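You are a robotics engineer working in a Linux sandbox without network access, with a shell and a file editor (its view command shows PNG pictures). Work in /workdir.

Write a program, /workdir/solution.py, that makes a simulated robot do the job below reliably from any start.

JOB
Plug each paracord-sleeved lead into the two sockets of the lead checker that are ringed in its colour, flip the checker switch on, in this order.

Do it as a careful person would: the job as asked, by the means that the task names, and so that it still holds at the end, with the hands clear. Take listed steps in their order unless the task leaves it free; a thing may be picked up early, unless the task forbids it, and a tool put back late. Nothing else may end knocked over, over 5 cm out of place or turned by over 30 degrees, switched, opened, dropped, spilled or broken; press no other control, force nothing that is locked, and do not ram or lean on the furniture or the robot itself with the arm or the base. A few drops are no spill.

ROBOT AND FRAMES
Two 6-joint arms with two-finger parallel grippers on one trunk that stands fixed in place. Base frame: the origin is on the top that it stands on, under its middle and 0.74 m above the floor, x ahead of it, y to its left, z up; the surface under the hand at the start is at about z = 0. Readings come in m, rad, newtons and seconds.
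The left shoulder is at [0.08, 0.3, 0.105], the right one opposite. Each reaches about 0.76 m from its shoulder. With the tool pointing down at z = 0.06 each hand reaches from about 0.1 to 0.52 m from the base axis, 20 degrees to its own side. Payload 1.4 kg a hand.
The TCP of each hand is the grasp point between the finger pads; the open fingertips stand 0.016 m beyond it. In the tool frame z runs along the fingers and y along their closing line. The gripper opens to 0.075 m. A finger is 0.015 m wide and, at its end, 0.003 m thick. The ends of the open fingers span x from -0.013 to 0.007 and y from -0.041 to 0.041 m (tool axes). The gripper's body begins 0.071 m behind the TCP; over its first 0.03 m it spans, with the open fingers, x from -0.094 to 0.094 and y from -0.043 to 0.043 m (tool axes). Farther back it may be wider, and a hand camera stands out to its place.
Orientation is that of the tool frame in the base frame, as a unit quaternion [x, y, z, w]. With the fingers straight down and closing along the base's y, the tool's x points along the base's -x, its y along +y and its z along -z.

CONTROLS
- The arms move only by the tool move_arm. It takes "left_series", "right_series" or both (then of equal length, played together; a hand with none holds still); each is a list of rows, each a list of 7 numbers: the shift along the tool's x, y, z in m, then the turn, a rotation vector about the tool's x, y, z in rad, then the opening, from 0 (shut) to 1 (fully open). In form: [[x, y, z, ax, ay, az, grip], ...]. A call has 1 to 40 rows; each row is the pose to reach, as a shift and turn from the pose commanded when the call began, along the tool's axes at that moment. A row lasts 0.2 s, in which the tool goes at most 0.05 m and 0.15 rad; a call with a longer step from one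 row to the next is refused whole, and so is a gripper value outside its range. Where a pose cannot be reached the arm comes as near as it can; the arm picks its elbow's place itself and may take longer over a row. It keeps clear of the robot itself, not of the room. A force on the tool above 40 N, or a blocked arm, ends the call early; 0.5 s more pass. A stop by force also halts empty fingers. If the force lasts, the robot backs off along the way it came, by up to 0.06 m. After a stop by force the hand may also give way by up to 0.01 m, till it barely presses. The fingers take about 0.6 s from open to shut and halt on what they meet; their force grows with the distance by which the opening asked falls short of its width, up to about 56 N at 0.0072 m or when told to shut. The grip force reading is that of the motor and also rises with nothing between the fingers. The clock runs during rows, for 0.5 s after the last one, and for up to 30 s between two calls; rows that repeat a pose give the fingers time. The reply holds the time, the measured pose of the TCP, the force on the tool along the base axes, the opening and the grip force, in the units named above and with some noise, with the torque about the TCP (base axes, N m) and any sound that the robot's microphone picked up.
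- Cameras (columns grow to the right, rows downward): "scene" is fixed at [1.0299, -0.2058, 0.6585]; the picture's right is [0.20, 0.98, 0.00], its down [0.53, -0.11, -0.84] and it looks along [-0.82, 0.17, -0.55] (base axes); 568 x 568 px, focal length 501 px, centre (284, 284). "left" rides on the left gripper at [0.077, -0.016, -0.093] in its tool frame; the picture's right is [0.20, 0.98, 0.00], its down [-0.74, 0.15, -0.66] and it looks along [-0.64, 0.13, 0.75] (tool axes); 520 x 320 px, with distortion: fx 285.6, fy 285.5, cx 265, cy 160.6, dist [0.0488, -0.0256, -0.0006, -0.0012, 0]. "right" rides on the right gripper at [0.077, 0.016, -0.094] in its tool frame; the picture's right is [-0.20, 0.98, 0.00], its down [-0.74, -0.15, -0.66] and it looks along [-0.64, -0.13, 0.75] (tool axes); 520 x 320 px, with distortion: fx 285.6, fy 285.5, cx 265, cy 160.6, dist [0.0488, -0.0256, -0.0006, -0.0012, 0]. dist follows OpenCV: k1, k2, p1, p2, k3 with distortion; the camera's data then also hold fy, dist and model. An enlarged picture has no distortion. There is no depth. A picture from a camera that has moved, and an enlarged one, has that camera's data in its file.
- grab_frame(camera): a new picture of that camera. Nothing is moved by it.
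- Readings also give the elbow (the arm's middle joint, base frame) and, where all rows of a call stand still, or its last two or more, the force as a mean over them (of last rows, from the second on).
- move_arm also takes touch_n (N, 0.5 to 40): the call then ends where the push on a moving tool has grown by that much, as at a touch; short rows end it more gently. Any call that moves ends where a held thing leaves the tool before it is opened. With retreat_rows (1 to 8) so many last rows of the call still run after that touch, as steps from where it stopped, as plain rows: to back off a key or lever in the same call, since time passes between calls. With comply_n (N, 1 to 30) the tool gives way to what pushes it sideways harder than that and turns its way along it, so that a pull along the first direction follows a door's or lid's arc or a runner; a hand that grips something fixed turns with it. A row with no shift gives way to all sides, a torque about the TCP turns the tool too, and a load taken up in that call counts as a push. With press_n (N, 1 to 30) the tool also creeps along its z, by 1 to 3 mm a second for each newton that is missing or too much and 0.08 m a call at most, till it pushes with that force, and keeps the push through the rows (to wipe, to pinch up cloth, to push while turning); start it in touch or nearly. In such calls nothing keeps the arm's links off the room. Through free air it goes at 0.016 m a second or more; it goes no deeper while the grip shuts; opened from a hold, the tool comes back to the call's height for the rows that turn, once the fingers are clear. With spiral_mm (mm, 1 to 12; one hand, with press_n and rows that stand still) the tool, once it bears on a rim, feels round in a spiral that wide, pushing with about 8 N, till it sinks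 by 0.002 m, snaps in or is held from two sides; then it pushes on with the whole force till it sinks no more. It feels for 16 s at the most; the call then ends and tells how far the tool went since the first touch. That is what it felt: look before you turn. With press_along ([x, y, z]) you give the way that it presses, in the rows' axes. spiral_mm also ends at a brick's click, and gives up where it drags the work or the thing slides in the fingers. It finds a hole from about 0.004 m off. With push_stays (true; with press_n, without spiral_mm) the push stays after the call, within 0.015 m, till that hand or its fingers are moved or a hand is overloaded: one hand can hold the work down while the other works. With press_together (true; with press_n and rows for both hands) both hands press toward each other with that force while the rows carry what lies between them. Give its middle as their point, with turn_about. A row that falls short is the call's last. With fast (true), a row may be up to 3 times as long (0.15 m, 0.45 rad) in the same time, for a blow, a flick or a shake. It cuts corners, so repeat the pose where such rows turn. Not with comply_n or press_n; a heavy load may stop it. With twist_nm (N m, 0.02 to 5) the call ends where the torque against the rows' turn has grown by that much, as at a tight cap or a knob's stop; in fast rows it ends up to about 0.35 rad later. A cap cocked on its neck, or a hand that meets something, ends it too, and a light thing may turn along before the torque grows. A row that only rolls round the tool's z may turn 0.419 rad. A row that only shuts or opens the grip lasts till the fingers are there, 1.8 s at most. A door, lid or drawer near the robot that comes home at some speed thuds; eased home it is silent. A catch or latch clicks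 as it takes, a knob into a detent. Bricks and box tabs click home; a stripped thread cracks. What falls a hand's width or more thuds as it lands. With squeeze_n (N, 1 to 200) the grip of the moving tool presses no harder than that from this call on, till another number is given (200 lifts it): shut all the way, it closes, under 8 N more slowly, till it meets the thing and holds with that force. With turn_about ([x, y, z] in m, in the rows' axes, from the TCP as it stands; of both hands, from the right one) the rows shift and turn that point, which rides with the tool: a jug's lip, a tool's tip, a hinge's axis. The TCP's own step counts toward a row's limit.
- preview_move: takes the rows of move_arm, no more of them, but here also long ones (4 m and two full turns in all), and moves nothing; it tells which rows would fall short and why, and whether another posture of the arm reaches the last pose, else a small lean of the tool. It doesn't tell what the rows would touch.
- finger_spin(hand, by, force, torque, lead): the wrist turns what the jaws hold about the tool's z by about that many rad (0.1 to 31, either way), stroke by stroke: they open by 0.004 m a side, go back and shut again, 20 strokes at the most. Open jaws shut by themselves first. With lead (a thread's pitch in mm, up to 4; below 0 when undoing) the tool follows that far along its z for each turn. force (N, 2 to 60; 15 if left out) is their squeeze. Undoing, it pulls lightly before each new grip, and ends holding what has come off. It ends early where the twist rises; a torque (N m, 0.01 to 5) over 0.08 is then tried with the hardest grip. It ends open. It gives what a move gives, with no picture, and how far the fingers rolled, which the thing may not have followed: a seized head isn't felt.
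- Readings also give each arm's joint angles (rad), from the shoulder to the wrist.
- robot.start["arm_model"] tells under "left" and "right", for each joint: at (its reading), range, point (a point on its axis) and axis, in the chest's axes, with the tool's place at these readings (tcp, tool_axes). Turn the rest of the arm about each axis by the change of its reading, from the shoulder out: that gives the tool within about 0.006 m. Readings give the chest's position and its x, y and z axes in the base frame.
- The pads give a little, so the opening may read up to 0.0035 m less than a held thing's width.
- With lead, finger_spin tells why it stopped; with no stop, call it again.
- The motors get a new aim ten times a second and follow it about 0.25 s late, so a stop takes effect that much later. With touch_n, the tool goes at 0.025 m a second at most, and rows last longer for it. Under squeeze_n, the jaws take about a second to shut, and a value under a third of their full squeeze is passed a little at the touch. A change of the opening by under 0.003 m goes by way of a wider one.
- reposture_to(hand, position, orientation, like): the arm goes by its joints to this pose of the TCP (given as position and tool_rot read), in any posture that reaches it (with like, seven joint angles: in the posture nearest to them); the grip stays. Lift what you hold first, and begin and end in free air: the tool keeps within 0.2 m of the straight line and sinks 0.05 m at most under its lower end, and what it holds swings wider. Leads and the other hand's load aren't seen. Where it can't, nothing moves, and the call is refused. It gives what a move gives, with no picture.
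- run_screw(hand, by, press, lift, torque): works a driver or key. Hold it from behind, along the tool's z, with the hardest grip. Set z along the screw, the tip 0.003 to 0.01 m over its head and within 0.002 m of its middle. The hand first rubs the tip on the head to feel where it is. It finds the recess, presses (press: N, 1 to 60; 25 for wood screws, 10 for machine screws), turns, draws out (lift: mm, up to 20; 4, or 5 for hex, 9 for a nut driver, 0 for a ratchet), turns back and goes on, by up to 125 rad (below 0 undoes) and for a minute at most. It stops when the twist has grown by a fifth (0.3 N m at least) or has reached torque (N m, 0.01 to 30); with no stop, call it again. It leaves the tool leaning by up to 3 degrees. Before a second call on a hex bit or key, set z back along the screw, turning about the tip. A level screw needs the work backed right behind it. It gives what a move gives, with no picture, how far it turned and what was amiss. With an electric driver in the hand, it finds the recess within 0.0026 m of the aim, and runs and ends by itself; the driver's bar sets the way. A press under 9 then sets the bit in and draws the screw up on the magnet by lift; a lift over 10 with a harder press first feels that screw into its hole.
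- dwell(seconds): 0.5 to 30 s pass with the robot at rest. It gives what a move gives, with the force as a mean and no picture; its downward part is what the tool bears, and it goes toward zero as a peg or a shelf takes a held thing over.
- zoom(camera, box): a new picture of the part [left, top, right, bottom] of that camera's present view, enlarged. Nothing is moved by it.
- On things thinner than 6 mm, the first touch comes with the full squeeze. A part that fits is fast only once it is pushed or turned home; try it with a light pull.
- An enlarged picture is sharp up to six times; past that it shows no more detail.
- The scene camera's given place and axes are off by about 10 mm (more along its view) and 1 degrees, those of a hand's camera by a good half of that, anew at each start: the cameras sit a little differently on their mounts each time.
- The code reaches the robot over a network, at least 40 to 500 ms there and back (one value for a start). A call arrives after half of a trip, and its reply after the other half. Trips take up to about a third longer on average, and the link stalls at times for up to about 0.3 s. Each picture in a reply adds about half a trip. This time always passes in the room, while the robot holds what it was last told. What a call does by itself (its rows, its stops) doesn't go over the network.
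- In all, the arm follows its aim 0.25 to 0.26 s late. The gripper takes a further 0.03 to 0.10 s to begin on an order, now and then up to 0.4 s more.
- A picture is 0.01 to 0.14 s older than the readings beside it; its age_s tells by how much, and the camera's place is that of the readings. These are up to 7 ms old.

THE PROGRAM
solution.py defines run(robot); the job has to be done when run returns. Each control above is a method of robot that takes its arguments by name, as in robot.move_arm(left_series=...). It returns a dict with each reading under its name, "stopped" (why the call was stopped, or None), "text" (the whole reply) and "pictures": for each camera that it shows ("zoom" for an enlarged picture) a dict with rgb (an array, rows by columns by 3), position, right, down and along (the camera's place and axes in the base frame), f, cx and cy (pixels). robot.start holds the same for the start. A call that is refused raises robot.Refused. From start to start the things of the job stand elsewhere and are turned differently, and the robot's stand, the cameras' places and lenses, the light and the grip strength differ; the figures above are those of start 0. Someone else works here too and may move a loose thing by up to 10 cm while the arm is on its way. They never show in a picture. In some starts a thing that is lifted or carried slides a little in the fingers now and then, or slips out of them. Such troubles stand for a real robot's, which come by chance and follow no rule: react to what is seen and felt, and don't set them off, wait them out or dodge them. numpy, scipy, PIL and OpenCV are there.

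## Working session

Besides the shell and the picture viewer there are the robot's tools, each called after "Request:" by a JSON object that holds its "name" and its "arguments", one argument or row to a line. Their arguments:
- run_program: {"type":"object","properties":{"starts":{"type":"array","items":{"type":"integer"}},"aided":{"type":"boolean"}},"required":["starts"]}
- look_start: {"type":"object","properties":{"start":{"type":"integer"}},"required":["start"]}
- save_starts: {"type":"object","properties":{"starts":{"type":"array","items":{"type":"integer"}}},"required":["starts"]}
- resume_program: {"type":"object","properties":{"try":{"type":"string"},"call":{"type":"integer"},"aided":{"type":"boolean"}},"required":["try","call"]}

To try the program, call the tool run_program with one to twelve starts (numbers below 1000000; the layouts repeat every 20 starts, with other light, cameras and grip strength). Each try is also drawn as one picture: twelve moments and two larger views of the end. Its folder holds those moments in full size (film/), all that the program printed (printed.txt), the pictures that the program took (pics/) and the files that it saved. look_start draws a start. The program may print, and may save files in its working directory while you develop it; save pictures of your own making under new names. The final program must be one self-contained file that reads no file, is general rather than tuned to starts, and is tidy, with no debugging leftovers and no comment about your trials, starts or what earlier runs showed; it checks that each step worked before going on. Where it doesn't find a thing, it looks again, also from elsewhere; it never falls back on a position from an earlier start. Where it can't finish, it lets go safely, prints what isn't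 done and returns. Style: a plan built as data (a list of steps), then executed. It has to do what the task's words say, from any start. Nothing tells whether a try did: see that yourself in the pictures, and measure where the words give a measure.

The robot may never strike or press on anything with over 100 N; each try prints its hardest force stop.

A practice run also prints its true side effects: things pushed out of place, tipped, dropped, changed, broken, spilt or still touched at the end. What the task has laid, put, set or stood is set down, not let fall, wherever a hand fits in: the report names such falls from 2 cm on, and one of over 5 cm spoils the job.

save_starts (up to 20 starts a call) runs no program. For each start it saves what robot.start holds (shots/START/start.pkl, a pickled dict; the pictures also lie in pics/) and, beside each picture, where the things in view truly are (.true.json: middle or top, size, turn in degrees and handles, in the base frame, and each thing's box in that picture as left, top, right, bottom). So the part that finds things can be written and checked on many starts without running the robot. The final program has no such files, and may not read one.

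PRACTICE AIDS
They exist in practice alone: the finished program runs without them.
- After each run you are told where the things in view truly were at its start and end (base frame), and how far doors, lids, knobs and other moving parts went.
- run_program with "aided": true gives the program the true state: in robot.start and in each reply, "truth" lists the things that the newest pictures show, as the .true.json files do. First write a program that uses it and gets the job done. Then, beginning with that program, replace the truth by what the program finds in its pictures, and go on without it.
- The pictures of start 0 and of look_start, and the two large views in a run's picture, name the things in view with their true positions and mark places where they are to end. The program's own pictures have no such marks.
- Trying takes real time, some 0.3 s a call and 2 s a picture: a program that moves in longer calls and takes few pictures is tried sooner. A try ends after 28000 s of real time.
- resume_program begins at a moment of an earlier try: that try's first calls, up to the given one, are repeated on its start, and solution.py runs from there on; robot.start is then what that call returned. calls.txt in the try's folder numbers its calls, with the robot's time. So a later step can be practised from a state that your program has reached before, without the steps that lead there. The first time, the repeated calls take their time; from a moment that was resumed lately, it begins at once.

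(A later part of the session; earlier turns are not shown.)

Request:
{"name": "run_program", "arguments": {
  "starts": [502,503,504,506,511,514,516,517,518,519,522,529]
}}

```text
start 502: the program ran to its end; ended at 807 s after 582 calls; force stops 0; side effects: none; picture: runs/023_start502/film.png
truly, at the start (base frame, m): yellow lead middle [0.371, 0.379, 0.006]; yellow plug middle [0.242, 0.364, 0.008], turned 105.0 degrees; teal lead middle [0.452, 0.383, 0.003]; teal plug middle [0.334, 0.412, 0.006], turned 66.0 degrees; teal plug middle [0.35, 0.453, 0.006], turned 66.0 degrees; red lead middle [0.413, -0.247, 0.003]; red plug middle [0.292, -0.298, 0.008], turned 122.0 degrees; purple lead middle [0.403, 0.137, 0.003]; purple plug middle [0.459, 0.019, 0.008], turned -164.0 degrees; purple plug middle [0.417, 0.007, 0.008], turned -164.0 degrees; green lead middle [0.525, -0.053, 0.003]; green plug middle [0.435, -0.137, 0.006], turned 123.0 degrees; green plug middle [0.411, -0.1, 0.006], turned 123.0 degrees; checker switch middle [0.275, 0.087, 0.079], slid to 0.0 (shut 0.0, open 0.018); middle gear middle [0.315, 0.685, 0.011], turned 90.0 degrees; small gear middle [0.23, 0.668, 0.021], turned 90.0 degrees
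truly, at the end (base frame, m): yellow lead middle [0.392, 0.011, 0.024]; yellow plug middle [0.306, 0.133, 0.034], turned 89.0 degrees; yellow plug middle [0.305, -0.111, 0.034], turned 91.0 degrees; teal lead middle [0.392, 0.079, 0.03]; teal plug middle [0.313, -0.074, 0.034], turned 92.0 degrees; teal plug middle [0.313, 0.24, 0.034], turned -91.0 degrees; red lead middle [0.405, 0.081, 0.031]; red plug middle [0.305, 0.205, 0.034], turned 90.0 degrees; red plug middle [0.305, -0.039, 0.034], turned 91.0 degrees; purple lead middle [0.43, 0.047, 0.013]; purple plug middle [0.305, -0.003, 0.034], turned 90.0 degrees; purple plug middle [0.305, 0.097, 0.034], turned 90.0 degrees; green lead middle [0.419, 0.103, 0.018]; green plug middle [0.313, 0.169, 0.034], turned 89.0 degrees; green plug middle [0.313, 0.033, 0.034], turned 91.0 degrees; checker switch middle [0.275, 0.105, 0.079], slid to 0.018 (shut 0.0, open 0.018)
truly, parts that move: checker switch slides from 0 (shut) to 18 (open) mm: 0 at the start, 0 to 18 on the way, 18 at the end
All leads are plugged and the checker is on.

start 503: the program ran to its end; ended at 980 s after 581 calls; force stops 0; side effects: none; picture: runs/023_start503/film.png
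truly, at the start (base frame, m): yellow lead middle [0.487, 0.047, 0.007]; yellow plug middle [0.363, 0.087, 0.007], turned 64.0 degrees; yellow plug middle [0.383, 0.127, 0.008], turned 61.0 degrees; teal lead middle [0.403, 0.242, 0.003]; teal plug middle [0.287, 0.202, 0.006], turned 99.0 degrees; teal plug middle [0.28, 0.246, 0.006], turned 99.0 degrees; red lead middle [0.439, -0.429, 0.005]; red plug middle [0.305, -0.44, 0.008], turned 85.0 degrees; red plug middle [0.317, -0.41, 0.008], turned 97.0 degrees; purple lead middle [0.504, 0.032, 0.005]; purple plug middle [0.502, -0.099, 0.007], turned 171.0 degrees; purple plug middle [0.46, -0.09, 0.007], turned 166.0 degrees; green lead middle [0.391, -0.362, 0.005]; green plug middle [0.294, -0.283, 0.006], turned 60.0 degrees; checker switch middle [0.225, -0.013, 0.079], slid to 0.0 (shut 0.0, open 0.018)
truly, at the end (base frame, m): yellow lead middle [0.314, -0.079, 0.019]; yellow plug middle [0.255, 0.033, 0.034], turned 90.0 degrees; yellow plug middle [0.255, -0.211, 0.034], turned 91.0 degrees; teal lead middle [0.345, -0.015, 0.04]; teal plug middle [0.263, 0.14, 0.034], turned 88.0 degrees; teal plug middle [0.263, -0.174, 0.034], turned 92.0 degrees; red lead middle [0.34, -0.018, 0.036]; red plug middle [0.255, 0.105, 0.034], turned 89.0 degrees; red plug middle [0.255, -0.139, 0.034], turned 91.0 degrees; purple lead middle [0.328, -0.033, 0.017]; purple plug middle [0.255, -0.103, 0.034], turned 90.0 degrees; purple plug middle [0.255, -0.003, 0.034], turned 89.0 degrees; green lead middle [0.352, -0.004, 0.023]; green plug middle [0.263, 0.069, 0.034], turned 90.0 degrees; green plug middle [0.263, -0.067, 0.034], turned 90.0 degrees; checker switch middle [0.225, 0.005, 0.079], slid to 0.018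 (shut 0.0, open 0.018)
truly, parts that move: checker switch slides from 0 (shut) to 18 (open) mm: 0 at the start, 0 to 18 on the way, 18 at the end
All leads are plugged and the checker is on.

start 504: the program ran to its end; ended at 850 s after 574 calls; force stops 0; side effects: none; picture: runs/023_start504/film.png
truly, at the start (base frame, m): yellow lead middle [0.325, 0.194, 0.003]; yellow plug middle [0.198, 0.223, 0.008], turned 67.0 degrees; teal lead middle [0.498, 0.278, 0.003]; teal plug middle [0.378, 0.307, 0.006], turned 67.0 degrees; teal plug middle [0.396, 0.347, 0.006], turned 67.0 degrees; red lead middle [0.353, -0.366, 0.003]; red plug middle [0.224, -0.391, 0.008], turned 111.0 degrees; purple lead middle [0.478, 0.021, 0.003]; purple plug middle [0.435, -0.102, 0.008], turned 151.0 degrees; purple plug middle [0.396, -0.081, 0.008], turned 151.0 degrees; green lead middle [0.441, -0.189, 0.003]; green plug middle [0.338, -0.256, 0.006], turned 113.0 degrees; green plug middle [0.321, -0.216, 0.006], turned 113.0 degrees; checker switch middle [0.225, -0.013, 0.079], slid to 0.0 (shut 0.0, open 0.018); middle gear middle [0.265, 0.585, 0.011], turned 90.0 degrees; small gear middle [0.18, 0.568, 0.021], turned 90.0 degrees
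truly, at the end (base frame, m): yellow lead middle [0.345, -0.088, 0.024]; yellow plug middle [0.255, 0.033, 0.034], turned 89.0 degrees; yellow plug middle [0.255, -0.211, 0.034], turned 91.0 degrees; teal lead middle [0.338, -0.018, 0.03]; teal plug middle [0.263, 0.14, 0.034], turned 89.0 degrees; teal plug middle [0.263, -0.175, 0.034], turned 91.0 degrees; red lead middle [0.354, -0.019, 0.027]; red plug middle [0.255, 0.105, 0.034], turned 89.0 degrees; red plug middle [0.255, -0.139, 0.034], turned 90.0 degrees; purple lead middle [0.381, -0.053, 0.015]; purple plug middle [0.255, -0.103, 0.034], turned 90.0 degrees; purple plug middle [0.255, -0.003, 0.034], turned 90.0 degrees; green lead middle [0.369, 0.002, 0.018]; green plug middle [0.263, 0.069, 0.034], turned 89.0 degrees; green plug middle [0.263, -0.067, 0.034], turned 91.0 degrees; checker switch middle [0.225, 0.005, 0.079], slid to 0.018 (shut 0.0, open 0.018)
truly, parts that move: checker switch slides from 0 (shut) to 18 (open) mm: 0 at the start, 0 to 18 on the way, 18 at the end
All leads are plugged and the checker is on.

start 506: the program ran to its end; ended at 931 s after 574 calls; force stops 0; side effects: none; picture: runs/023_start506/film.png
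truly, at the start (base frame, m): yellow lead middle [0.527, 0.129, 0.003]; yellow plug middle [0.397, 0.116, 0.008], turned 86.0 degrees; yellow plug middle [0.4, 0.16, 0.008], turned 86.0 degrees; teal lead middle [0.391, 0.304, 0.003]; teal plug middle [0.269, 0.289, 0.006], turned 87.0 degrees; teal plug middle [0.271, 0.332, 0.006], turned 87.0 degrees; red lead middle [0.304, -0.363, 0.003]; red plug middle [0.186, -0.419, 0.008], turned 106.0 degrees; purple lead middle [0.579, -0.031, 0.002]; purple plug middle [0.516, -0.146, 0.007], turned 141.0 degrees; purple plug middle [0.482, -0.118, 0.007], turned 141.0 degrees; green lead middle [0.434, -0.238, 0.003]; green plug middle [0.323, -0.291, 0.006], turned 105.0 degrees; green plug middle [0.311, -0.248, 0.006], turned 105.0 degrees; checker switch middle [0.225, -0.013, 0.079], slid to 0.0 (shut 0.0, open 0.018); middle gear middle [0.265, 0.585, 0.011], turned 90.0 degrees
truly, at the end (base frame, m): yellow lead middle [0.349, -0.088, 0.025]; yellow plug middle [0.255, 0.033, 0.034], turned 89.0 degrees; yellow plug middle [0.255, -0.211, 0.034], turned 91.0 degrees; teal lead middle [0.341, -0.018, 0.031]; teal plug middle [0.263, 0.14, 0.034], turned 88.0 degrees; teal plug middle [0.263, -0.175, 0.034], turned 91.0 degrees; red lead middle [0.348, -0.019, 0.026]; red plug middle [0.255, 0.105, 0.034], turned 90.0 degrees; red plug middle [0.255, -0.139, 0.034], turned 91.0 degrees; purple lead middle [0.38, -0.053, 0.014]; purple plug middle [0.255, -0.103, 0.034], turned 90.0 degrees; purple plug middle [0.255, -0.003, 0.034], turned 90.0 degrees; green lead middle [0.369, 0.003, 0.018]; green plug middle [0.263, 0.069, 0.034], turned 89.0 degrees; green plug middle [0.263, -0.067, 0.034], turned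 91.0 degrees; checker switch middle [0.225, 0.005, 0.079], slid to 0.018 (shut 0.0, open 0.018)
truly, parts that move: checker switch slides from 0 (shut) to 18 (open) mm: 0 at the start, 0 to 18 on the way, 18 at the end
All leads are plugged and the checker is on.

start 511: the program ran to its end; ended at 965 s after 578 calls; force stops 0; side effects: none; picture: runs/023_start511/film.png
truly, at the start (base frame, m): yellow lead middle [0.361, 0.186, 0.006]; yellow plug middle [0.235, 0.217, 0.008], turned -102.0 degrees; teal lead middle [0.513, 0.302, 0.003]; teal plug middle [0.391, 0.292, 0.006], turned 85.0 degrees; teal plug middle [0.395, 0.336, 0.006], turned 85.0 degrees; red lead middle [0.357, -0.403, 0.003]; red plug middle [0.227, -0.386, 0.008], turned 73.0 degrees; red plug middle [0.24, -0.344, 0.008], turned 73.0 degrees; purple lead middle [0.367, 0.09, 0.003]; purple plug middle [0.458, -0.005, 0.008], turned -144.0 degrees; purple plug middle [0.421, -0.028, 0.008], turned -146.0 degrees; green lead middle [0.556, -0.291, 0.003]; green plug middle [0.443, -0.242, 0.006], turned 57.0 degrees; green plug middle [0.467, -0.205, 0.006], turned 57.0 degrees; checker switch middle [0.225, -0.013, 0.079], slid to 0.0 (shut 0.0, open 0.018)
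truly, at the end (base frame, m): yellow lead middle [0.326, -0.099, 0.027]; yellow plug middle [0.255, 0.033, 0.034], turned -91.0 degrees; yellow plug middle [0.255, -0.211, 0.034], turned -90.0 degrees; teal lead middle [0.34, -0.018, 0.033]; teal plug middle [0.263, 0.14, 0.034], turned 89.0 degrees; teal plug middle [0.263, -0.175, 0.034], turned 91.0 degrees; red lead middle [0.349, -0.02, 0.025]; red plug middle [0.255, 0.105, 0.034], turned 90.0 degrees; red plug middle [0.255, -0.139, 0.034], turned 91.0 degrees; purple lead middle [0.38, -0.05, 0.013]; purple plug middle [0.255, -0.103, 0.034], turned 90.0 degrees; purple plug middle [0.256, -0.003, 0.034], turned 90.0 degrees; green lead middle [0.369, 0.002, 0.019]; green plug middle [0.263, 0.069, 0.034], turned 89.0 degrees; green plug middle [0.263, -0.067, 0.034], turned 91.0 degrees; checker switch middle [0.225, 0.005, 0.079], slid to 0.018 (shut 0.0, open 0.018)
truly, parts that move: checker switch slides from 0 (shut) to 18 (open) mm: 0 at the start, 0 to 18 on the way, 18 at the end
All leads are plugged and the checker is on.

start 514: the program ran to its end; ended at 812 s after 575 calls; force stops 0; side effects: none; picture: runs/023_start514/film.png
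truly, at the start (base frame, m): yellow lead middle [0.31, 0.231, 0.003]; yellow plug middle [0.18, 0.238, 0.008], turned 77.0 degrees; yellow plug middle [0.19, 0.281, 0.008], turned 77.0 degrees; teal lead middle [0.521, 0.268, 0.003]; teal plug middle [0.4, 0.245, 0.006], turned 90.0 degrees; teal plug middle [0.4, 0.289, 0.006], turned 91.0 degrees; red lead middle [0.51, -0.39, 0.003]; red plug middle [0.389, -0.442, 0.008], turned 104.0 degrees; red plug middle [0.379, -0.399, 0.008], turned 104.0 degrees; purple lead middle [0.377, 0.069, 0.003]; purple plug middle [0.401, -0.06, 0.008], turned -179.0 degrees; purple plug middle [0.357, -0.06, 0.008], turned -179.0 degrees; green lead middle [0.421, -0.245, 0.003]; green plug middle [0.334, -0.333, 0.006], turned 125.0 degrees; green plug middle [0.309, -0.296, 0.006], turned 125.0 degrees; checker switch middle [0.225, -0.013, 0.079], slid to 0.0 (shut 0.0, open 0.018)
truly, at the end (base frame, m): yellow lead middle [0.348, -0.088, 0.027]; yellow plug middle [0.255, 0.033, 0.034], turned 89.0 degrees; yellow plug middle [0.255, -0.211, 0.034], turned 91.0 degrees; teal lead middle [0.34, -0.017, 0.033]; teal plug middle [0.263, 0.14, 0.034], turned 88.0 degrees; teal plug middle [0.263, -0.175, 0.034], turned 91.0 degrees; red lead middle [0.349, -0.019, 0.027]; red plug middle [0.255, 0.105, 0.034], turned 90.0 degrees; red plug middle [0.255, -0.139, 0.034], turned 91.0 degrees; purple lead middle [0.38, -0.054, 0.014]; purple plug middle [0.255, -0.103, 0.034], turned 90.0 degrees; purple plug middle [0.255, -0.003, 0.034], turned 90.0 degrees; green lead middle [0.369, 0.003, 0.018]; green plug middle [0.263, 0.069, 0.034], turned 89.0 degrees; green plug middle [0.264, -0.067, 0.034], turned 91.0 degrees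; checker switch middle [0.225, 0.005, 0.079], slid to 0.018 (shut 0.0, open 0.018)
truly, parts that move: checker switch slides from 0 (shut) to 18 (open) mm: 0 at the start, 0 to 18 on the way, 18 at the end
All leads are plugged and the checker is on.

start 516: the program ran to its end; ended at 846 s after 581 calls; force stops 0; side effects: none; picture: runs/023_start516/film.png
truly, at the start (base frame, m): yellow lead middle [0.495, 0.264, 0.003]; yellow plug middle [0.371, 0.223, 0.008], turned 98.0 degrees; yellow plug middle [0.365, 0.267, 0.008], turned 98.0 degrees; teal lead middle [0.367, 0.292, 0.003]; teal plug middle [0.245, 0.261, 0.006], turned 77.0 degrees; red lead middle [0.474, -0.415, 0.003]; red plug middle [0.343, -0.419, 0.008], turned 82.0 degrees; red plug middle [0.349, -0.375, 0.008], turned 82.0 degrees; purple lead middle [0.423, -0.078, 0.003]; purple plug middle [0.445, -0.207, 0.008], turned 180.0 degrees; purple plug middle [0.401, -0.206, 0.008], turned 180.0 degrees; green lead middle [0.458, -0.28, 0.003]; green plug middle [0.343, -0.326, 0.006], turned 102.0 degrees; green plug middle [0.334, -0.283, 0.006], turned 102.0 degrees; checker switch middle [0.225, -0.013, 0.079], slid to 0.0 (shut 0.0, open 0.018)
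truly, at the end (base frame, m): yellow lead middle [0.354, -0.084, 0.024]; yellow plug middle [0.255, 0.033, 0.034], turned 89.0 degrees; yellow plug middle [0.255, -0.211, 0.034], turned 91.0 degrees; teal lead middle [0.334, -0.017, 0.036]; teal plug middle [0.263, 0.14, 0.034], turned 88.0 degrees; teal plug middle [0.263, -0.175, 0.034], turned 91.0 degrees; red lead middle [0.354, -0.017, 0.027]; red plug middle [0.255, 0.105, 0.034], turned 89.0 degrees; red plug middle [0.256, -0.139, 0.034], turned 91.0 degrees; purple lead middle [0.374, -0.083, 0.016]; purple plug middle [0.255, -0.103, 0.034], turned 90.0 degrees; purple plug middle [0.255, -0.003, 0.034], turned 89.0 degrees; green lead middle [0.37, 0.002, 0.02]; green plug middle [0.264, 0.069, 0.034], turned 90.0 degrees; green plug middle [0.263, -0.067, 0.034], turned 91.0 degrees; checker switch middle [0.225, 0.005, 0.079], slid to 0.018 (shut 0.0, open 0.018)
truly, parts that move: checker switch slides from 0 (shut) to 18 (open) mm: 0 at the start, 0 to 18 on the way, 18 at the end
All leads are plugged and the checker is on.

start 517: the program ran to its end; ended at 1002 s after 589 calls; force stops 0; side effects: none; picture: runs/023_start517/film.png
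truly, at the start (base frame, m): yellow lead middle [0.389, 0.238, 0.003]; yellow plug middle [0.259, 0.24, 0.008], turned 79.0 degrees; yellow plug middle [0.267, 0.283, 0.008], turned 79.0 degrees; teal lead middle [0.475, 0.352, 0.003]; teal plug middle [0.357, 0.318, 0.006], turned 96.0 degrees; teal plug middle [0.353, 0.362, 0.006], turned 96.0 degrees; red lead middle [0.306, -0.435, 0.003]; purple lead middle [0.375, -0.063, 0.003]; purple plug middle [0.391, -0.192, 0.008], turned 177.0 degrees; purple plug middle [0.347, -0.19, 0.008], turned 177.0 degrees; green lead middle [0.513, -0.248, 0.003]; green plug middle [0.407, -0.312, 0.006], turned 111.0 degrees; green plug middle [0.392, -0.271, 0.006], turned 111.0 degrees; checker switch middle [0.225, -0.013, 0.079], slid to 0.0 (shut 0.0, open 0.018); middle gear middle [0.265, 0.585, 0.011], turned 90.0 degrees; small gear middle [0.18, 0.568, 0.021], turned 90.0 degrees
truly, at the end (base frame, m): yellow lead middle [0.347, -0.088, 0.023]; yellow plug middle [0.255, 0.033, 0.034], turned 89.0 degrees; yellow plug middle [0.255, -0.211, 0.034], turned 91.0 degrees; teal lead middle [0.34, -0.017, 0.033]; teal plug middle [0.263, 0.141, 0.034], turned 89.0 degrees; teal plug middle [0.263, -0.175, 0.034], turned 91.0 degrees; red lead middle [0.349, -0.019, 0.027]; red plug middle [0.255, 0.105, 0.034], turned 89.0 degrees; red plug middle [0.256, -0.139, 0.034], turned 90.0 degrees; purple lead middle [0.381, -0.054, 0.014]; purple plug middle [0.255, -0.103, 0.034], turned 90.0 degrees; purple plug middle [0.256, -0.003, 0.034], turned 90.0 degrees; green lead middle [0.369, 0.003, 0.018]; green plug middle [0.263, 0.069, 0.034], turned 89.0 degrees; green plug middle [0.263, -0.067, 0.034], turned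 91.0 degrees; checker switch middle [0.225, 0.005, 0.079], slid to 0.018 (shut 0.0, open 0.018)
truly, parts that move: checker switch slides from 0 (shut) to 18 (open) mm: 0 at the start, 0 to 18 on the way, 18 at the end
All leads are plugged and the checker is on.

start 518: the program ran to its end; ended at 852 s after 588 calls; force stops 0; side effects: none; picture: runs/023_start518/film.png
truly, at the start (base frame, m): yellow lead middle [0.422, 0.193, 0.003]; yellow plug middle [0.291, 0.187, 0.008], turned 83.0 degrees; yellow plug middle [0.297, 0.231, 0.008], turned 83.0 degrees; teal lead middle [0.356, 0.314, 0.003]; teal plug middle [0.233, 0.315, 0.006], turned 80.0 degrees; teal plug middle [0.241, 0.358, 0.006], turned 80.0 degrees; red lead middle [0.36, -0.352, 0.003]; red plug middle [0.251, -0.422, 0.008], turned 117.0 degrees; red plug middle [0.231, -0.383, 0.008], turned 117.0 degrees; purple lead middle [0.545, 0.02, 0.003]; purple plug middle [0.495, -0.101, 0.008], turned 148.0 degrees; purple plug middle [0.458, -0.078, 0.008], turned 148.0 degrees; green lead middle [0.506, -0.302, 0.003]; green plug middle [0.384, -0.285, 0.006], turned 72.0 degrees; green plug middle [0.397, -0.243, 0.006], turned 72.0 degrees; checker switch middle [0.225, -0.013, 0.079], slid to 0.0 (shut 0.0, open 0.018)
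truly, at the end (base frame, m): yellow lead middle [0.348, -0.088, 0.025]; yellow plug middle [0.255, 0.033, 0.034], turned 89.0 degrees; yellow plug middle [0.255, -0.211, 0.034], turned 91.0 degrees; teal lead middle [0.341, -0.018, 0.033]; teal plug middle [0.263, 0.14, 0.034], turned 88.0 degrees; teal plug middle [0.263, -0.174, 0.034], turned 92.0 degrees; red lead middle [0.349, -0.018, 0.027]; red plug middle [0.255, 0.105, 0.034], turned 90.0 degrees; red plug middle [0.255, -0.139, 0.034], turned 91.0 degrees; purple lead middle [0.38, -0.055, 0.014]; purple plug middle [0.255, -0.103, 0.034], turned 90.0 degrees; purple plug middle [0.255, -0.003, 0.034], turned 90.0 degrees; green lead middle [0.369, 0.003, 0.018]; green plug middle [0.263, 0.069, 0.034], turned 89.0 degrees; green plug middle [0.263, -0.067, 0.034], turned 91.0 degrees; checker switch middle [0.225, 0.005, 0.079], slid to 0.018 (shut 0.0, open 0.018)
truly, parts that move: checker switch slides from 0 (shut) to 18 (open) mm: 0 at the start, 0 to 18 on the way, 18 at the end
All leads are plugged and the checker is on.

start 519: the program ran to its end; ended at 841 s after 579 calls; force stops 0; side effects: none; picture: runs/023_start519/film.png
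truly, at the start (base frame, m): yellow lead middle [0.467, 0.23, 0.003]; yellow plug middle [0.346, 0.18, 0.008], turned 102.0 degrees; yellow plug middle [0.337, 0.223, 0.008], turned 102.0 degrees; teal lead middle [0.31, 0.318, 0.003]; teal plug middle [0.222, 0.232, 0.006], turned 124.0 degrees; teal plug middle [0.197, 0.269, 0.006], turned 124.0 degrees; red lead middle [0.371, -0.361, 0.005]; red plug middle [0.251, -0.43, 0.008], turned 115.0 degrees; red plug middle [0.25, -0.386, 0.008], turned 116.0 degrees; purple lead middle [0.444, -0.079, 0.003]; purple plug middle [0.422, -0.208, 0.008], turned 161.0 degrees; purple plug middle [0.381, -0.193, 0.008], turned 161.0 degrees; green lead middle [0.401, -0.303, 0.005]; green plug middle [0.285, -0.331, 0.006], turned 94.0 degrees; green plug middle [0.277, -0.299, 0.006], turned 98.0 degrees; checker switch middle [0.225, -0.013, 0.079], slid to 0.0 (shut 0.0, open 0.018)
truly, at the end (base frame, m): yellow lead middle [0.347, -0.089, 0.028]; yellow plug middle [0.255, 0.033, 0.034], turned 89.0 degrees; yellow plug middle [0.255, -0.211, 0.034], turned 91.0 degrees; teal lead middle [0.339, -0.017, 0.038]; teal plug middle [0.263, 0.14, 0.034], turned 89.0 degrees; teal plug middle [0.263, -0.175, 0.034], turned 91.0 degrees; red lead middle [0.352, -0.02, 0.026]; red plug middle [0.255, 0.105, 0.034], turned 89.0 degrees; red plug middle [0.255, -0.139, 0.034], turned 91.0 degrees; purple lead middle [0.38, -0.05, 0.014]; purple plug middle [0.255, -0.103, 0.034], turned 90.0 degrees; purple plug middle [0.255, -0.003, 0.034], turned 90.0 degrees; green lead middle [0.368, -0.002, 0.019]; green plug middle [0.263, 0.069, 0.034], turned 89.0 degrees; green plug middle [0.263, -0.067, 0.034], turned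 91.0 degrees; checker switch middle [0.225, 0.005, 0.079], slid to 0.018 (shut 0.0, open 0.018)
truly, parts that move: checker switch slides from 0 (shut) to 18 (open) mm: 0 at the start, 0 to 18 on the way, 18 at the end
All leads are plugged and the checker is on.

start 522: the program ran to its end; ended at 2127 s after 1574 calls; force stops 1, the hardest at 40 N; side effects: none; picture: runs/023_start522/film.png
truly, at the start (base frame, m): yellow lead middle [0.371, 0.379, 0.006]; yellow plug middle [0.252, 0.322, 0.008], turned 108.0 degrees; yellow plug middle [0.242, 0.364, 0.008], turned 105.0 degrees; teal lead middle [0.452, 0.383, 0.003]; teal plug middle [0.334, 0.412, 0.006], turned 66.0 degrees; teal plug middle [0.35, 0.453, 0.006], turned 66.0 degrees; red lead middle [0.413, -0.247, 0.003]; red plug middle [0.315, -0.335, 0.008], turned 122.0 degrees; red plug middle [0.292, -0.298, 0.008], turned 122.0 degrees; purple lead middle [0.403, 0.137, 0.003]; purple plug middle [0.459, 0.019, 0.008], turned -164.0 degrees; purple plug middle [0.417, 0.007, 0.008], turned -164.0 degrees; green lead middle [0.525, -0.053, 0.003]; green plug middle [0.435, -0.137, 0.006], turned 123.0 degrees; green plug middle [0.411, -0.1, 0.006], turned 123.0 degrees; checker switch middle [0.275, 0.087, 0.079], slid to 0.0 (shut 0.0, open 0.018)
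truly, at the end (base frame, m): yellow lead middle [0.378, 0.044, 0.031]; yellow plug middle [0.305, 0.133, 0.034], turned 90.0 degrees; yellow plug middle [0.305, -0.111, 0.034], turned 91.0 degrees; teal lead middle [0.462, 0.227, 0.018]; teal plug middle [0.382, 0.13, 0.009], turned 28.0 degrees; teal plug middle [0.432, 0.391, 0.006], turned 60.0 degrees; red lead middle [0.405, 0.084, 0.032]; red plug middle [0.305, 0.205, 0.034], turned 89.0 degrees; red plug middle [0.305, -0.039, 0.034], turned 91.0 degrees; purple lead middle [0.431, 0.047, 0.015]; purple plug middle [0.305, -0.003, 0.034], turned 90.0 degrees; purple plug middle [0.305, 0.097, 0.034], turned 90.0 degrees; green lead middle [0.419, 0.101, 0.02]; green plug middle [0.313, 0.168, 0.034], turned 88.0 degrees; green plug middle [0.313, 0.033, 0.034], turned 91.0 degrees; checker switch middle [0.275, 0.087, 0.079], slid to 0.0 (shut 0.0, open 0.018)
truly, parts that move: checker switch slides from 0 (shut) to 18 (open) mm: 0 at the start, 0 to 0 on the way, 0 at the end
Could not plug lead 5 of 5: the teal plug is not to be seen where it was.
Not done: plug lead 5 of 5; switch the checker on; see that every plug is still home.
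Leads not plugged: teal

start 529: the program ran to its end; ended at 796 s after 586 calls; force stops 0; side effects: none; picture: runs/023_start529/film.png
truly, at the start (base frame, m): yellow lead middle [0.298, 0.257, 0.008]; yellow plug middle [0.17, 0.25, 0.008], turned 87.0 degrees; yellow plug middle [0.172, 0.294, 0.008], turned 87.0 degrees; teal lead middle [0.375, 0.299, 0.003]; teal plug middle [0.287, 0.213, 0.006], turned 124.0 degrees; teal plug middle [0.262, 0.249, 0.006], turned 124.0 degrees; red lead middle [0.453, -0.443, 0.003]; red plug middle [0.322, -0.446, 0.008], turned 82.0 degrees; red plug middle [0.328, -0.403, 0.008], turned 82.0 degrees; purple lead middle [0.435, 0.066, 0.003]; purple plug middle [0.382, -0.054, 0.008], turned 146.0 degrees; purple plug middle [0.346, -0.029, 0.008], turned 146.0 degrees; green lead middle [0.438, -0.345, 0.003]; green plug middle [0.316, -0.33, 0.006], turned 73.0 degrees; checker switch middle [0.225, -0.013, 0.079], slid to 0.0 (shut 0.0, open 0.018); middle gear middle [0.265, 0.585, 0.011], turned 90.0 degrees
truly, at the end (base frame, m): yellow lead middle [0.345, -0.09, 0.024]; yellow plug middle [0.255, 0.033, 0.034], turned 89.0 degrees; yellow plug middle [0.255, -0.211, 0.034], turned 91.0 degrees; teal lead middle [0.34, -0.018, 0.032]; teal plug middle [0.263, 0.14, 0.034], turned 88.0 degrees; teal plug middle [0.263, -0.175, 0.034], turned 91.0 degrees; red lead middle [0.347, -0.018, 0.025]; red plug middle [0.255, 0.105, 0.034], turned 90.0 degrees; red plug middle [0.255, -0.139, 0.034], turned 91.0 degrees; purple lead middle [0.382, -0.051, 0.016]; purple plug middle [0.256, -0.103, 0.034], turned 90.0 degrees; purple plug middle [0.255, -0.003, 0.034], turned 90.0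 degrees; green lead middle [0.369, 0.003, 0.02]; green plug middle [0.263, 0.069, 0.034], turned 89.0 degrees; green plug middle [0.263, -0.067, 0.034], turned 91.0 degrees; checker switch middle [0.225, 0.005, 0.079], slid to 0.018 (shut 0.0, open 0.018)
truly, parts that move: checker switch slides from 0 (shut) to 18 (open) mm: 0 at the start, 0 to 18 on the way, 18 at the end
All leads are plugged and the checker is on.
```

```bash
cd /workdir; python3 lg.py '023_*' | sed 's/ |[LR][a-z][0-9] x1/./g' | cut -c1-1500; grep -v "feel\|SAVED\|free_hands\|let_go\|check_hold" runs/023_start522/log.txt | cut -c1-230 | awk -F- '$1+0>200' | grep -v "spot_plug\|approach.*->\|seat(\|insert(" | head -120
```

```text
023_start502:.......... { [573] {'heard': 'click'} } 574:push_switch real 922
023_start503:......... |Lt1 x2 { [572] {'heard': 'click'} } 573:push_switch real 1042
023_start504:.......... { [565] {'heard': 'click'} } 566:push_switch real 921
023_start506:.......... { [565] {'heard': 'click'} } 566:push_switch real 968
023_start511:.......... { [569] {'heard': 'click'} } 570:push_switch real 996
023_start514:.......... { [566] {'heard': 'click'} } 567:push_switch real 894
023_start516:.......... { [572] {'heard': 'click'} } 573:push_switch real 914
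023_start517:.......... { [580] {'heard': 'click'} } 581:push_switch real 1004
023_start518:. |Rp3 x3........ { [579] {'heard': 'click'} } 580:push_switch real 940
023_start519:......... |Lt1 x2 { [570] {'heard': 'click'} } 571:push_switch real 940
023_start522:....... |Lt1 !435 deliver: left hand's load snagged; 445:put_down |Lt1 !460 pick: left fingers came down on something; 490:press_home |Lt1 { [506] {'stopped': 'stopped in row 3 (left hand): the force on the tool passed its limit at 40 N (the readings are from after the stop); the commanded} !506 pick: left arm stopped early (stopped in row 3 (left hand): force o; |Lt1 !575 insert: teal plug did not find its socket; 592:put_down |Lt1 !612 deliver: teal plug needs another grip; 627:put_down |none { [647] {'heard': 'pop'} } 667:put_down 667:start_over |Lt9 x2 |Lt1 !723 spot_plug: teal plug is not to be seen where it was; |Lt1 !735 approach: another lead hangs over teal plug; |none { [754] {'heard': 'pop'} } 775:put_down 775:start_over |Rr2 x2.. |none { [940] {'heard': 'pop'} } 960:put_down 960:start_over |Lt9 x2 |Lt1 !1016 spot_plug: teal plug is not to be seen where it was; |none { [1034] {'heard': 'pop'} } 1055:put_down 1055:start_over |Lt9 x2 |Lt1 !1110 spot_plug: teal plug is not to be seen where it was; |Lt1 !1122 spot_plug: teal plug is not to be seen where it was; |none { [1141] {'heard': 'pop'} } 1161:put_down 1161:start_over |Lt9 !1174 spot_plug: teal plug is not to be seen where it was; |Lt9 !1199 approach: left hand cannot get over teal plug; |Rt9 !1215 spot_plug: teal plug is not to be seen where it was; |Lt9 !1233 spot_plug: teal plug is not to be seen where it was; |Rt9 !1247 spot_plug: teal plug is not to be seen where it was; |Lt9 !1271 approach: lef
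023_start529:......... |Lt1 x2 { [577] {'heard': 'click'} } 578:push_switch real 891
211-220 t345 survey() -> None occ [] seated 3 knob 22.5
220-220 t345 next_lead() -> green
220-220 t345 find_loose(green) -> (<green c[ 131.9 -197.4    6. ] yaw -116.0 up 1.6 s0.98>)
220-220 t345 choose((<green c[ 131.9 -197.4    6. ] yaw -116.0 up 1.6 s0.98>)) -> (R, <green c[ 131.9 -197.4    6. ] yaw -116.0 up 1.6 s0.98>, (0, 0, 0, 0.002), 7)
224-228 t358 pick(R, <green c[ 132.1 -198.1    6. ] yaw -118.7 up 0.0 s0.91>, (0, 0, 0, 0.002)) -> None
228-259 t398 deliver(R, 7) -> None
259-268 t407 survey() -> None occ [] seated 4 knob 22.5
268-268 t407 next_lead() -> yellow
268-268 t407 find_loose(yellow) -> (<yellow c[-38.4 260.4   7.5] yaw -164.0 up -1.3 s0.95>, <yellow c[-48.2 301.4   7.5] yaw -167.6 up -1.5 s0.95>)
268-268 t407 choose((<yellow c[-38.4 260.4   7.5] yaw -164.0 up -1.3 s0.95>, <yellow c[-48.2 301.4   7.5] yaw -167.6 up -1.5 s0.95>)) -> (L, <yellow c[-38.4 260.4   7.5] yaw -164.0 up -1.3 s0.95>, (0, 0, 0, 0.008), 6)
272-276 t420 pick(L, <yellow c[-38.1 260.5   7.5] yaw -162.3 up 0.0 s0.88>, (0, 0, 0, 0.002)) -> None
276-308 t459 deliver(L, 6) -> None
308-317 t465 survey() -> None occ [] seated 5 knob 22.5
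317-317 t465 next_lead() -> yellow
317-317 t465 find_loose(yellow) -> (<yellow c[ -8.8 288.5   7.5] yaw 147.9 up -0.5 s0.88>)
317-317 t465 choose((<yellow c[ -8.8 288.5   7.5] yaw 147.9 up -0.5 s0.88>)) -> (L, <yellow c[ -8.8 288.5   7.5] yaw 147.9 up -0.5 s0.88>, (0, 0, 0, 0.002), 0)
321-325 t477 pick(L, <yellow c[ -8.8 289.4   7.5] yaw 148.6 up 0.0 s0.89>, (0, 0, 0, 0.002)) -> None
325-365 t525 deliver(L, 0) -> None
365-374 t533 survey() -> None occ [] seated 6 knob 22.5
374-374 t533 next_lead() -> teal
374-374 t533 find_loose(teal) -> (<teal c[198.3 129.2   6. ] yaw 88.1 up -0.6 s0.81>, <teal c[126.3 116.4   6. ] yaw 70.2 up -0.1 s0.57>)
374-374 t533 choose((<teal c[198.3 129.2   6. ] yaw 88.1 up -0.6 s0.81>, <teal c[126.3 116.4   6. ] yaw 70.2 up -0.1 s0.57>)) -> (L, <teal c[198.3 129.2   6. ] yaw 88.1 up -0.6 s0.81>, (0, 0, 0, 0.002), 9)
378-382 t548 pick(L, <teal c[198.7 130.3   6. ] yaw 88.0 up 0.0 s0.92>, (0, 0, 0, 0.002)) -> None
382-411 t586 deliver(L, 9) -> None
411-420 t592 survey() -> None occ [] seated 7 knob 22.5
420-420 t592 next_lead() -> teal
420-420 t592 find_loose(teal) -> (<teal c[ 98.4 106.6   6. ] yaw 51.5 up -0.2 s0.56>)
420-420 t592 choose((<teal c[ 98.4 106.6   6. ] yaw 51.5 up -0.2 s0.56>)) -> (L, <teal c[ 98.4 106.6   6. ] yaw 51.5 up -0.2 s0.56>, (0, 0, 0, 0.002), 1)
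426-430 t609 pick(L, <teal c[105.4 102.1  10.8] yaw 82.5 up -22.0 s0.75>, (0, 0, -0.0698, 0.002)) -> None
430-435 deliver(L, 1) SETBACK the left hand's load snagged
435-435 t615 laying_pose(L) -> P[105.3 215.6  18.5]
435-445 t632 put_down(L) -> None
445-455 t639 survey() -> None occ [] seated 7 knob 22.5
455-455 t639 next_lead() -> teal
455-455 t639 find_loose(teal) -> (<teal c[112.4 185.5   6. ] yaw 101.7 up -0.1 s0.72>)
455-455 t639 choose((<teal c[112.4 185.5   6. ] yaw 101.7 up -0.1 s0.72>)) -> (L, <teal c[112.4 185.5   6. ] yaw 101.7 up -0.1 s0.72>, (0, 0, 0, 0.008), 1)
459-460 pick(L, <teal c[113.8 185.7   6. ] yaw 107.0 up 0.0 s0.75>, (0, 0, 0, -0.003)) SETBACK the left fingers came down on something
460-471 t660 survey() -> None occ [9] seated 6 knob 22.5
471-471 t660 next_lead() -> teal
471-490 t690 press_home(9) -> None
490-499 t696 survey() -> None occ [] seated 7 knob 22.5
499-499 t696 next_lead() -> teal
499-499 t696 find_loose(teal) -> (<teal c[110.4 188.3   6. ] yaw 106.0 up 0.1 s0.79>)
499-499 t696 choose((<teal c[110.4 188.3   6. ] yaw 106.0 up 0.1 s0.79>)) -> (L, <teal c[110.4 188.3   6. ] yaw 106.0 up 0.1 s0.79>, (0, 0, 0, 0.002), 1)
503-506 pick(L, <teal c[112.9 187.8   7. ] yaw 106.0 up -5.6 s0.76>, (0, 0, 0, 0.002)) SETBACK the left arm stopped early (stopped in row 3 (left hand): the force on the tool passed its limit at 40 N (the readings are from after t
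510-520 t724 survey() -> None occ [] seated 7 knob 22.5
520-520 t724 next_lead() -> teal
520-520 t724 find_loose(teal) -> (<teal c[114.  191.5   6. ] yaw 95.3 up -0.0 s0.73>)
520-520 t724 choose((<teal c[114.  191.5   6. ] yaw 95.3 up -0.0 s0.73>)) -> (L, <teal c[114.  191.5   6. ] yaw 95.3 up -0.0 s0.73>, (0, 0, 0, 0.002), 1)
524-528 t738 pick(L, <teal c[116.8 187.7   7.4] yaw 102.6 up -7.5 s0.72>, (0, 0, 0, 0.002)) -> None
528-575 deliver(L, 1) SETBACK the teal plug did not find its socket
575-575 t834 laying_pose(L) -> P[118.  220.   22.2]
575-592 t858 put_down(L) -> None
592-602 t865 survey() -> None occ [] seated 7 knob 22.5
602-602 t865 next_lead() -> teal
602-602 t865 find_loose(teal) -> (<teal c[201.  146.7   6. ] yaw -6.2 up 3.2 s0.96>)
602-602 t865 choose((<teal c[201.  146.7   6. ] yaw -6.2 up 3.2 s0.96>)) -> (L, <teal c[201.  146.7   6. ] yaw -6.2 up 3.2 s0.96>, (3.14, 0, 0, 0.002), 1)
608-612 t880 pick(L, <teal c[203.  145.5   8.8] yaw -3.7 up -15.7 s0.82>, (3.14, 0, 0, 0.002)) -> None
612-612 deliver(L, 1) SETBACK the teal plug needs another grip
612-612 t880 laying_pose(L) -> P[179.8 219.1  19.7]
612-627 t903 put_down(L) -> None
627-637 t913 survey() -> None occ [] seated 7 knob 22.5
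637-637 t913 next_lead() -> teal
637-637 t913 find_loose(teal) -> (<teal c[107.8 177.1   6. ] yaw 163.4 up 0.3 s0.93>)
637-637 t913 choose((<teal c[107.8 177.1   6. ] yaw 163.4 up 0.3 s0.93>)) -> None
660-660 t944 laying_pose(L) -> P[141.2 339.7  18.2]
660-667 t958 put_down(L) -> None
637-667 t958 start_over(9) -> None
667-677 t965 survey() -> None occ [] seated 6 knob 22.5
677-677 t965 next_lead() -> teal
677-677 t965 find_loose(teal) -> (<teal c[137.8 320.3   6. ] yaw 151.6 up -0.1 s0.78>, <teal c[ 51.6 100.5   6. ] yaw -56.2 up -0.0 s0.65>)
677-677 t965 choose((<teal c[137.8 320.3   6. ] yaw 151.6 up -0.1 s0.78>, <teal c[ 51.6 100.5   6. ] yaw -56.2 up -0.0 s0.65>)) -> (L, <teal c[137.8 320.3   6. ] yaw 151.6 up -0.1 s0.78>, (0, 0, 0, 0.002), 9)
681-685 t979 pick(L, <teal c[137.3 322.    6. ] yaw 150.7 up 0.0 s0.92>, (0, 0, 0, 0.002)) -> None
685-711 t1012 deliver(L, 9) -> None
711-720 t1018 survey() -> None occ [] seated 7 knob 22.5
720-720 t1018 next_lead() -> teal
720-720 t1018 find_loose(teal) -> (<teal c[ 53.3 100.5   6. ] yaw -55.1 up -0.0 s0.66>)
720-720 t1018 choose((<teal c[ 53.3 100.5   6. ] yaw -55.1 up -0.0 s0.66>)) -> (L, <teal c[ 53.3 100.5   6. ] yaw -55.1 up -0.0 s0.66>, (3.14, -0.0698, 0.0698, -0.003), 1)
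720-723 approach(L, <teal c[ 53.3 100.5   6. ] yaw -55.1 up -0.0 s0.66>, (3.14, -0.0698, 0.0698, -0.003), 1) SETBACK the teal plug is not to be seen where it was
723-732 t1032 survey() -> None occ [] seated 7 knob 22.5
732-732 t1032 next_lead() -> teal
732-732 t1032 find_loose(teal) -> (<teal c[ 53.3 100.4   6. ] yaw -55.2 up -0.0 s0.66>)
732-732 t1032 choose((<teal c[ 53.3 100.4   6. ] yaw -55.2 up -0.0 s0.66>)) -> (L, <teal c[ 53.3 100.4   6. ] yaw -55.2 up -0.0 s0.66>, (3.14, -0.0698, 0.0698, -0.003), 1)
732-735 approach(L, <teal c[ 53.3 100.4   6. ] yaw -55.2 up -0.0 s0.66>, (3.14, -0.0698, 0.0698, -0.003), 1) SETBACK another lead hangs over the teal plug
735-744 t1045 survey() -> None occ [] seated 7 knob 22.5
744-744 t1045 next_lead() -> teal
744-744 t1045 find_loose(teal) -> (<teal c[ 53.3 100.5   6. ] yaw -55.0 up -0.0 s0.66>)
744-744 t1045 choose((<teal c[ 53.3 100.5   6. ] yaw -55.0 up -0.0 s0.66>)) -> None
767-767 t1076 laying_pose(L) -> P[181.5 319.6  18.3]
767-775 t1090 put_down(L) -> None
744-775 t1090 start_over(9) -> None
775-785 t1097 survey() -> None occ [] seated 6 knob 22.5
785-785 t1097 next_lead() -> red
785-785 t1097 find_loose(red) -> (<red c[   0.7 -357.1    7.5] yaw -148.5 up -1.3 s0.95>, <red c[  24.1 -394.2    7.5] yaw -148.5 up -1.1 s0.94>)
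785-785 t1097 choose((<red c[   0.7 -357.1    7.5] yaw -148.5 up -1.3 s0.95>, <red c[  24.1 -394.2    7.5] yaw -148.5 up -1.1 s0.94>)) -> (R, <red c[   0.7 -357.1    7.5] yaw -148.5 up -1.3 s0.95>, (0, 0, 0, 0.002), 2)
789-793 t1111 pick(R, <red c[   0.6 -357.2    7.5] yaw -148.2 up 0.0 s0.88>, (0, 0, 0, 0.002)) -> None
793-827 t1153 deliver(R, 2) -> None
827-836 t1160 survey() -> None occ [] seated 7 knob 22.5
836-836 t1160 next_lead() -> red
836-836 t1160 find_loose(red) -> (<red c[ 114.3 -311.6    7.5] yaw -119.7 up 0.7 s0.95>)
836-836 t1160 choose((<red c[ 114.3 -311.6    7.5] yaw -119.7 up 0.7 s0.95>)) -> (R, <red c[ 114.3 -311.6    7.5] yaw -119.7 up 0.7 s0.95>, (0, 0, 0, 0.002), 8)
840-844 t1174 pick(R, <red c[ 115.2 -311.6    7.5] yaw -120.9 up -0.0 s0.87>, (0, 0, 0, 0.002)) -> None
844-879 t1217 deliver(R, 8) -> None
879-889 t1226 survey() -> None occ [] seated 8 knob 22.5
889-889 t1226 next_lead() -> teal
889-889 t1226 find_loose(teal) -> (<teal c[177.1 312.8   6. ] yaw 141.3 up -0.1 s0.80>, <teal c[ 54.2 101.9   6. ] yaw -72.3 up -0.6 s0.52>)
889-889 t1226 choose((<teal c[177.1 312.8   6. ] yaw 141.3 up -0.1 s0.80>, <teal c[ 54.2 101.9   6. ] yaw -72.3 up -0.6 s0.52>)) -> (L, <teal c[177.1 312.8   6. ] yaw 141.3 up -0.1 s0.80>, (0, 0, 0, 0.002), 9)
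893-897 t1239 pick(L, <teal c[176.9 313.9   6. ] yaw 140.7 up 0.0 s0.92>, (0, 0, 0, 0.002)) -> None
897-922 t1272 deliver(L, 9) -> None
922-931 t1278 survey() -> None occ [] seated 9 knob 22.5
931-931 t1278 next_lead() -> teal
931-931 t1278 find_loose(teal) -> (<teal c[ 55.3 101.8   6. ] yaw -78.3 up 0.5 s0.51>)
931-931 t1278 choose((<teal c[ 55.3 101.8   6. ] yaw -78.3 up 0.5 s0.51>)) -> None
953-953 t1308 laying_pose(L) -> P[121.4 339.7  18.3]
953-960 t1321 put_down(L) -> None
931-960 t1321 start_over(9) -> None
960-970 t1328 survey() -> None occ [] seated 8 knob 22.5
970-970 t1328 next_lead() -> teal
970-970 t1328 find_loose(teal) -> (<teal c[119.9 337.7   6. ] yaw 154.8 up -0.9 s0.78>)
970-970 t1328 choose((<teal c[119.9 337.7   6. ] yaw 154.8 up -0.9 s0.78>)) -> (L, <teal c[119.9 337.7   6. ] yaw 154.8 up -0.9 s0.78>, (0, 0, 0, 0.002), 9)
```

```bash
cd /workdir && cat top.py near.py; python3 top.py 2 0.8 023_start522:cal 260-460
```

```text
import sys;from dev import *
# top.py run cols scale stocks... : top-down mosaics of the surveys
def top(b,z=0.005,res=0.0012):
    xs=np.arange(-0.1,0.44,res);ys=np.arange(-0.52,0.52,res)
    P=np.stack([*np.meshgrid(xs,ys,indexing='ij'),np.full((len(xs),len(ys)),z)],-1);best=np.full(P.shape[:2],1e9);im=np.zeros(P.shape[:2]+(3,),np.uint8)
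    for v in b.tiles:
        px=v.project(P);d=np.abs(px-v.size/2).max(-1)+1e-3*length(px-v.size/2);m=d<best;best[m]=d[m];im[m]=sample(bgr(v),px)[m]
    return im
if __name__=='__main__':
    fs=[];ns=[]
    for a in sys.argv[3:]:
        if ':' in a: run,a=a.split(':')
        have=sorted(int(f.split('_')[-1][:-4]) for f in glob.glob(f'runs/{run}/state_[0-9]*.pkl'))
        for n in (['cal'] if a=='cal' else [n for n in have if int(a.split('-')[0])<=n<=int(a.split('-')[-1])]):
            r,b=stock(run,n);f=f'v/top{len(fs)}.png';cv2.imwrite(f,top(b));fs.append(f);ns.append(f'{run[4:]} {n}')
    tile(fs,int(sys.argv[1]),'v/a.jpg',float(sys.argv[2]),ns)
import sys;from dev import *
# near.py cols scale RUN:n ... : the area before the checker, as the scene camera saw it
fs=[];ns=[]
for a in sys.argv[3:]:
    if ':' in a: run,a=a.split(':')
    have=sorted(int(f.split('_')[-1][:-4]) for f in glob.glob(f'runs/{run}/state_[0-9]*.pkl'))
    for n in (['cal'] if a=='cal' else [n for n in have if int(a.split('-')[0])<=n<=int(a.split('-')[-1])]):
        r,b=stock(run,n);res=0.0009
        xs=np.arange(-0.07,0.28,res);ys=np.arange(-0.23,0.23,res)
        P=np.stack([*np.meshgrid(xs,ys,indexing='ij'),np.full((len(xs),len(ys)),0.005)],-1);best=np.full(P.shape[:2],1e9);im=np.zeros(P.shape[:2]+(3,),np.uint8)
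        for v in b.tiles:
            px=v.project(P);d=np.abs(px-v.size/2).max(-1)+1e-3*length(px-v.size/2);m=d<best;best[m]=d[m];im[m]=sample(bgr(v),px)[m]
        f=f'v/top{len(fs)}.png';cv2.imwrite(f,im);fs.append(f);ns.append(f'{run[4:]} {n}')
tile(fs,int(sys.argv[1]),'v/a.jpg',float(sys.argv[2]),ns)
```

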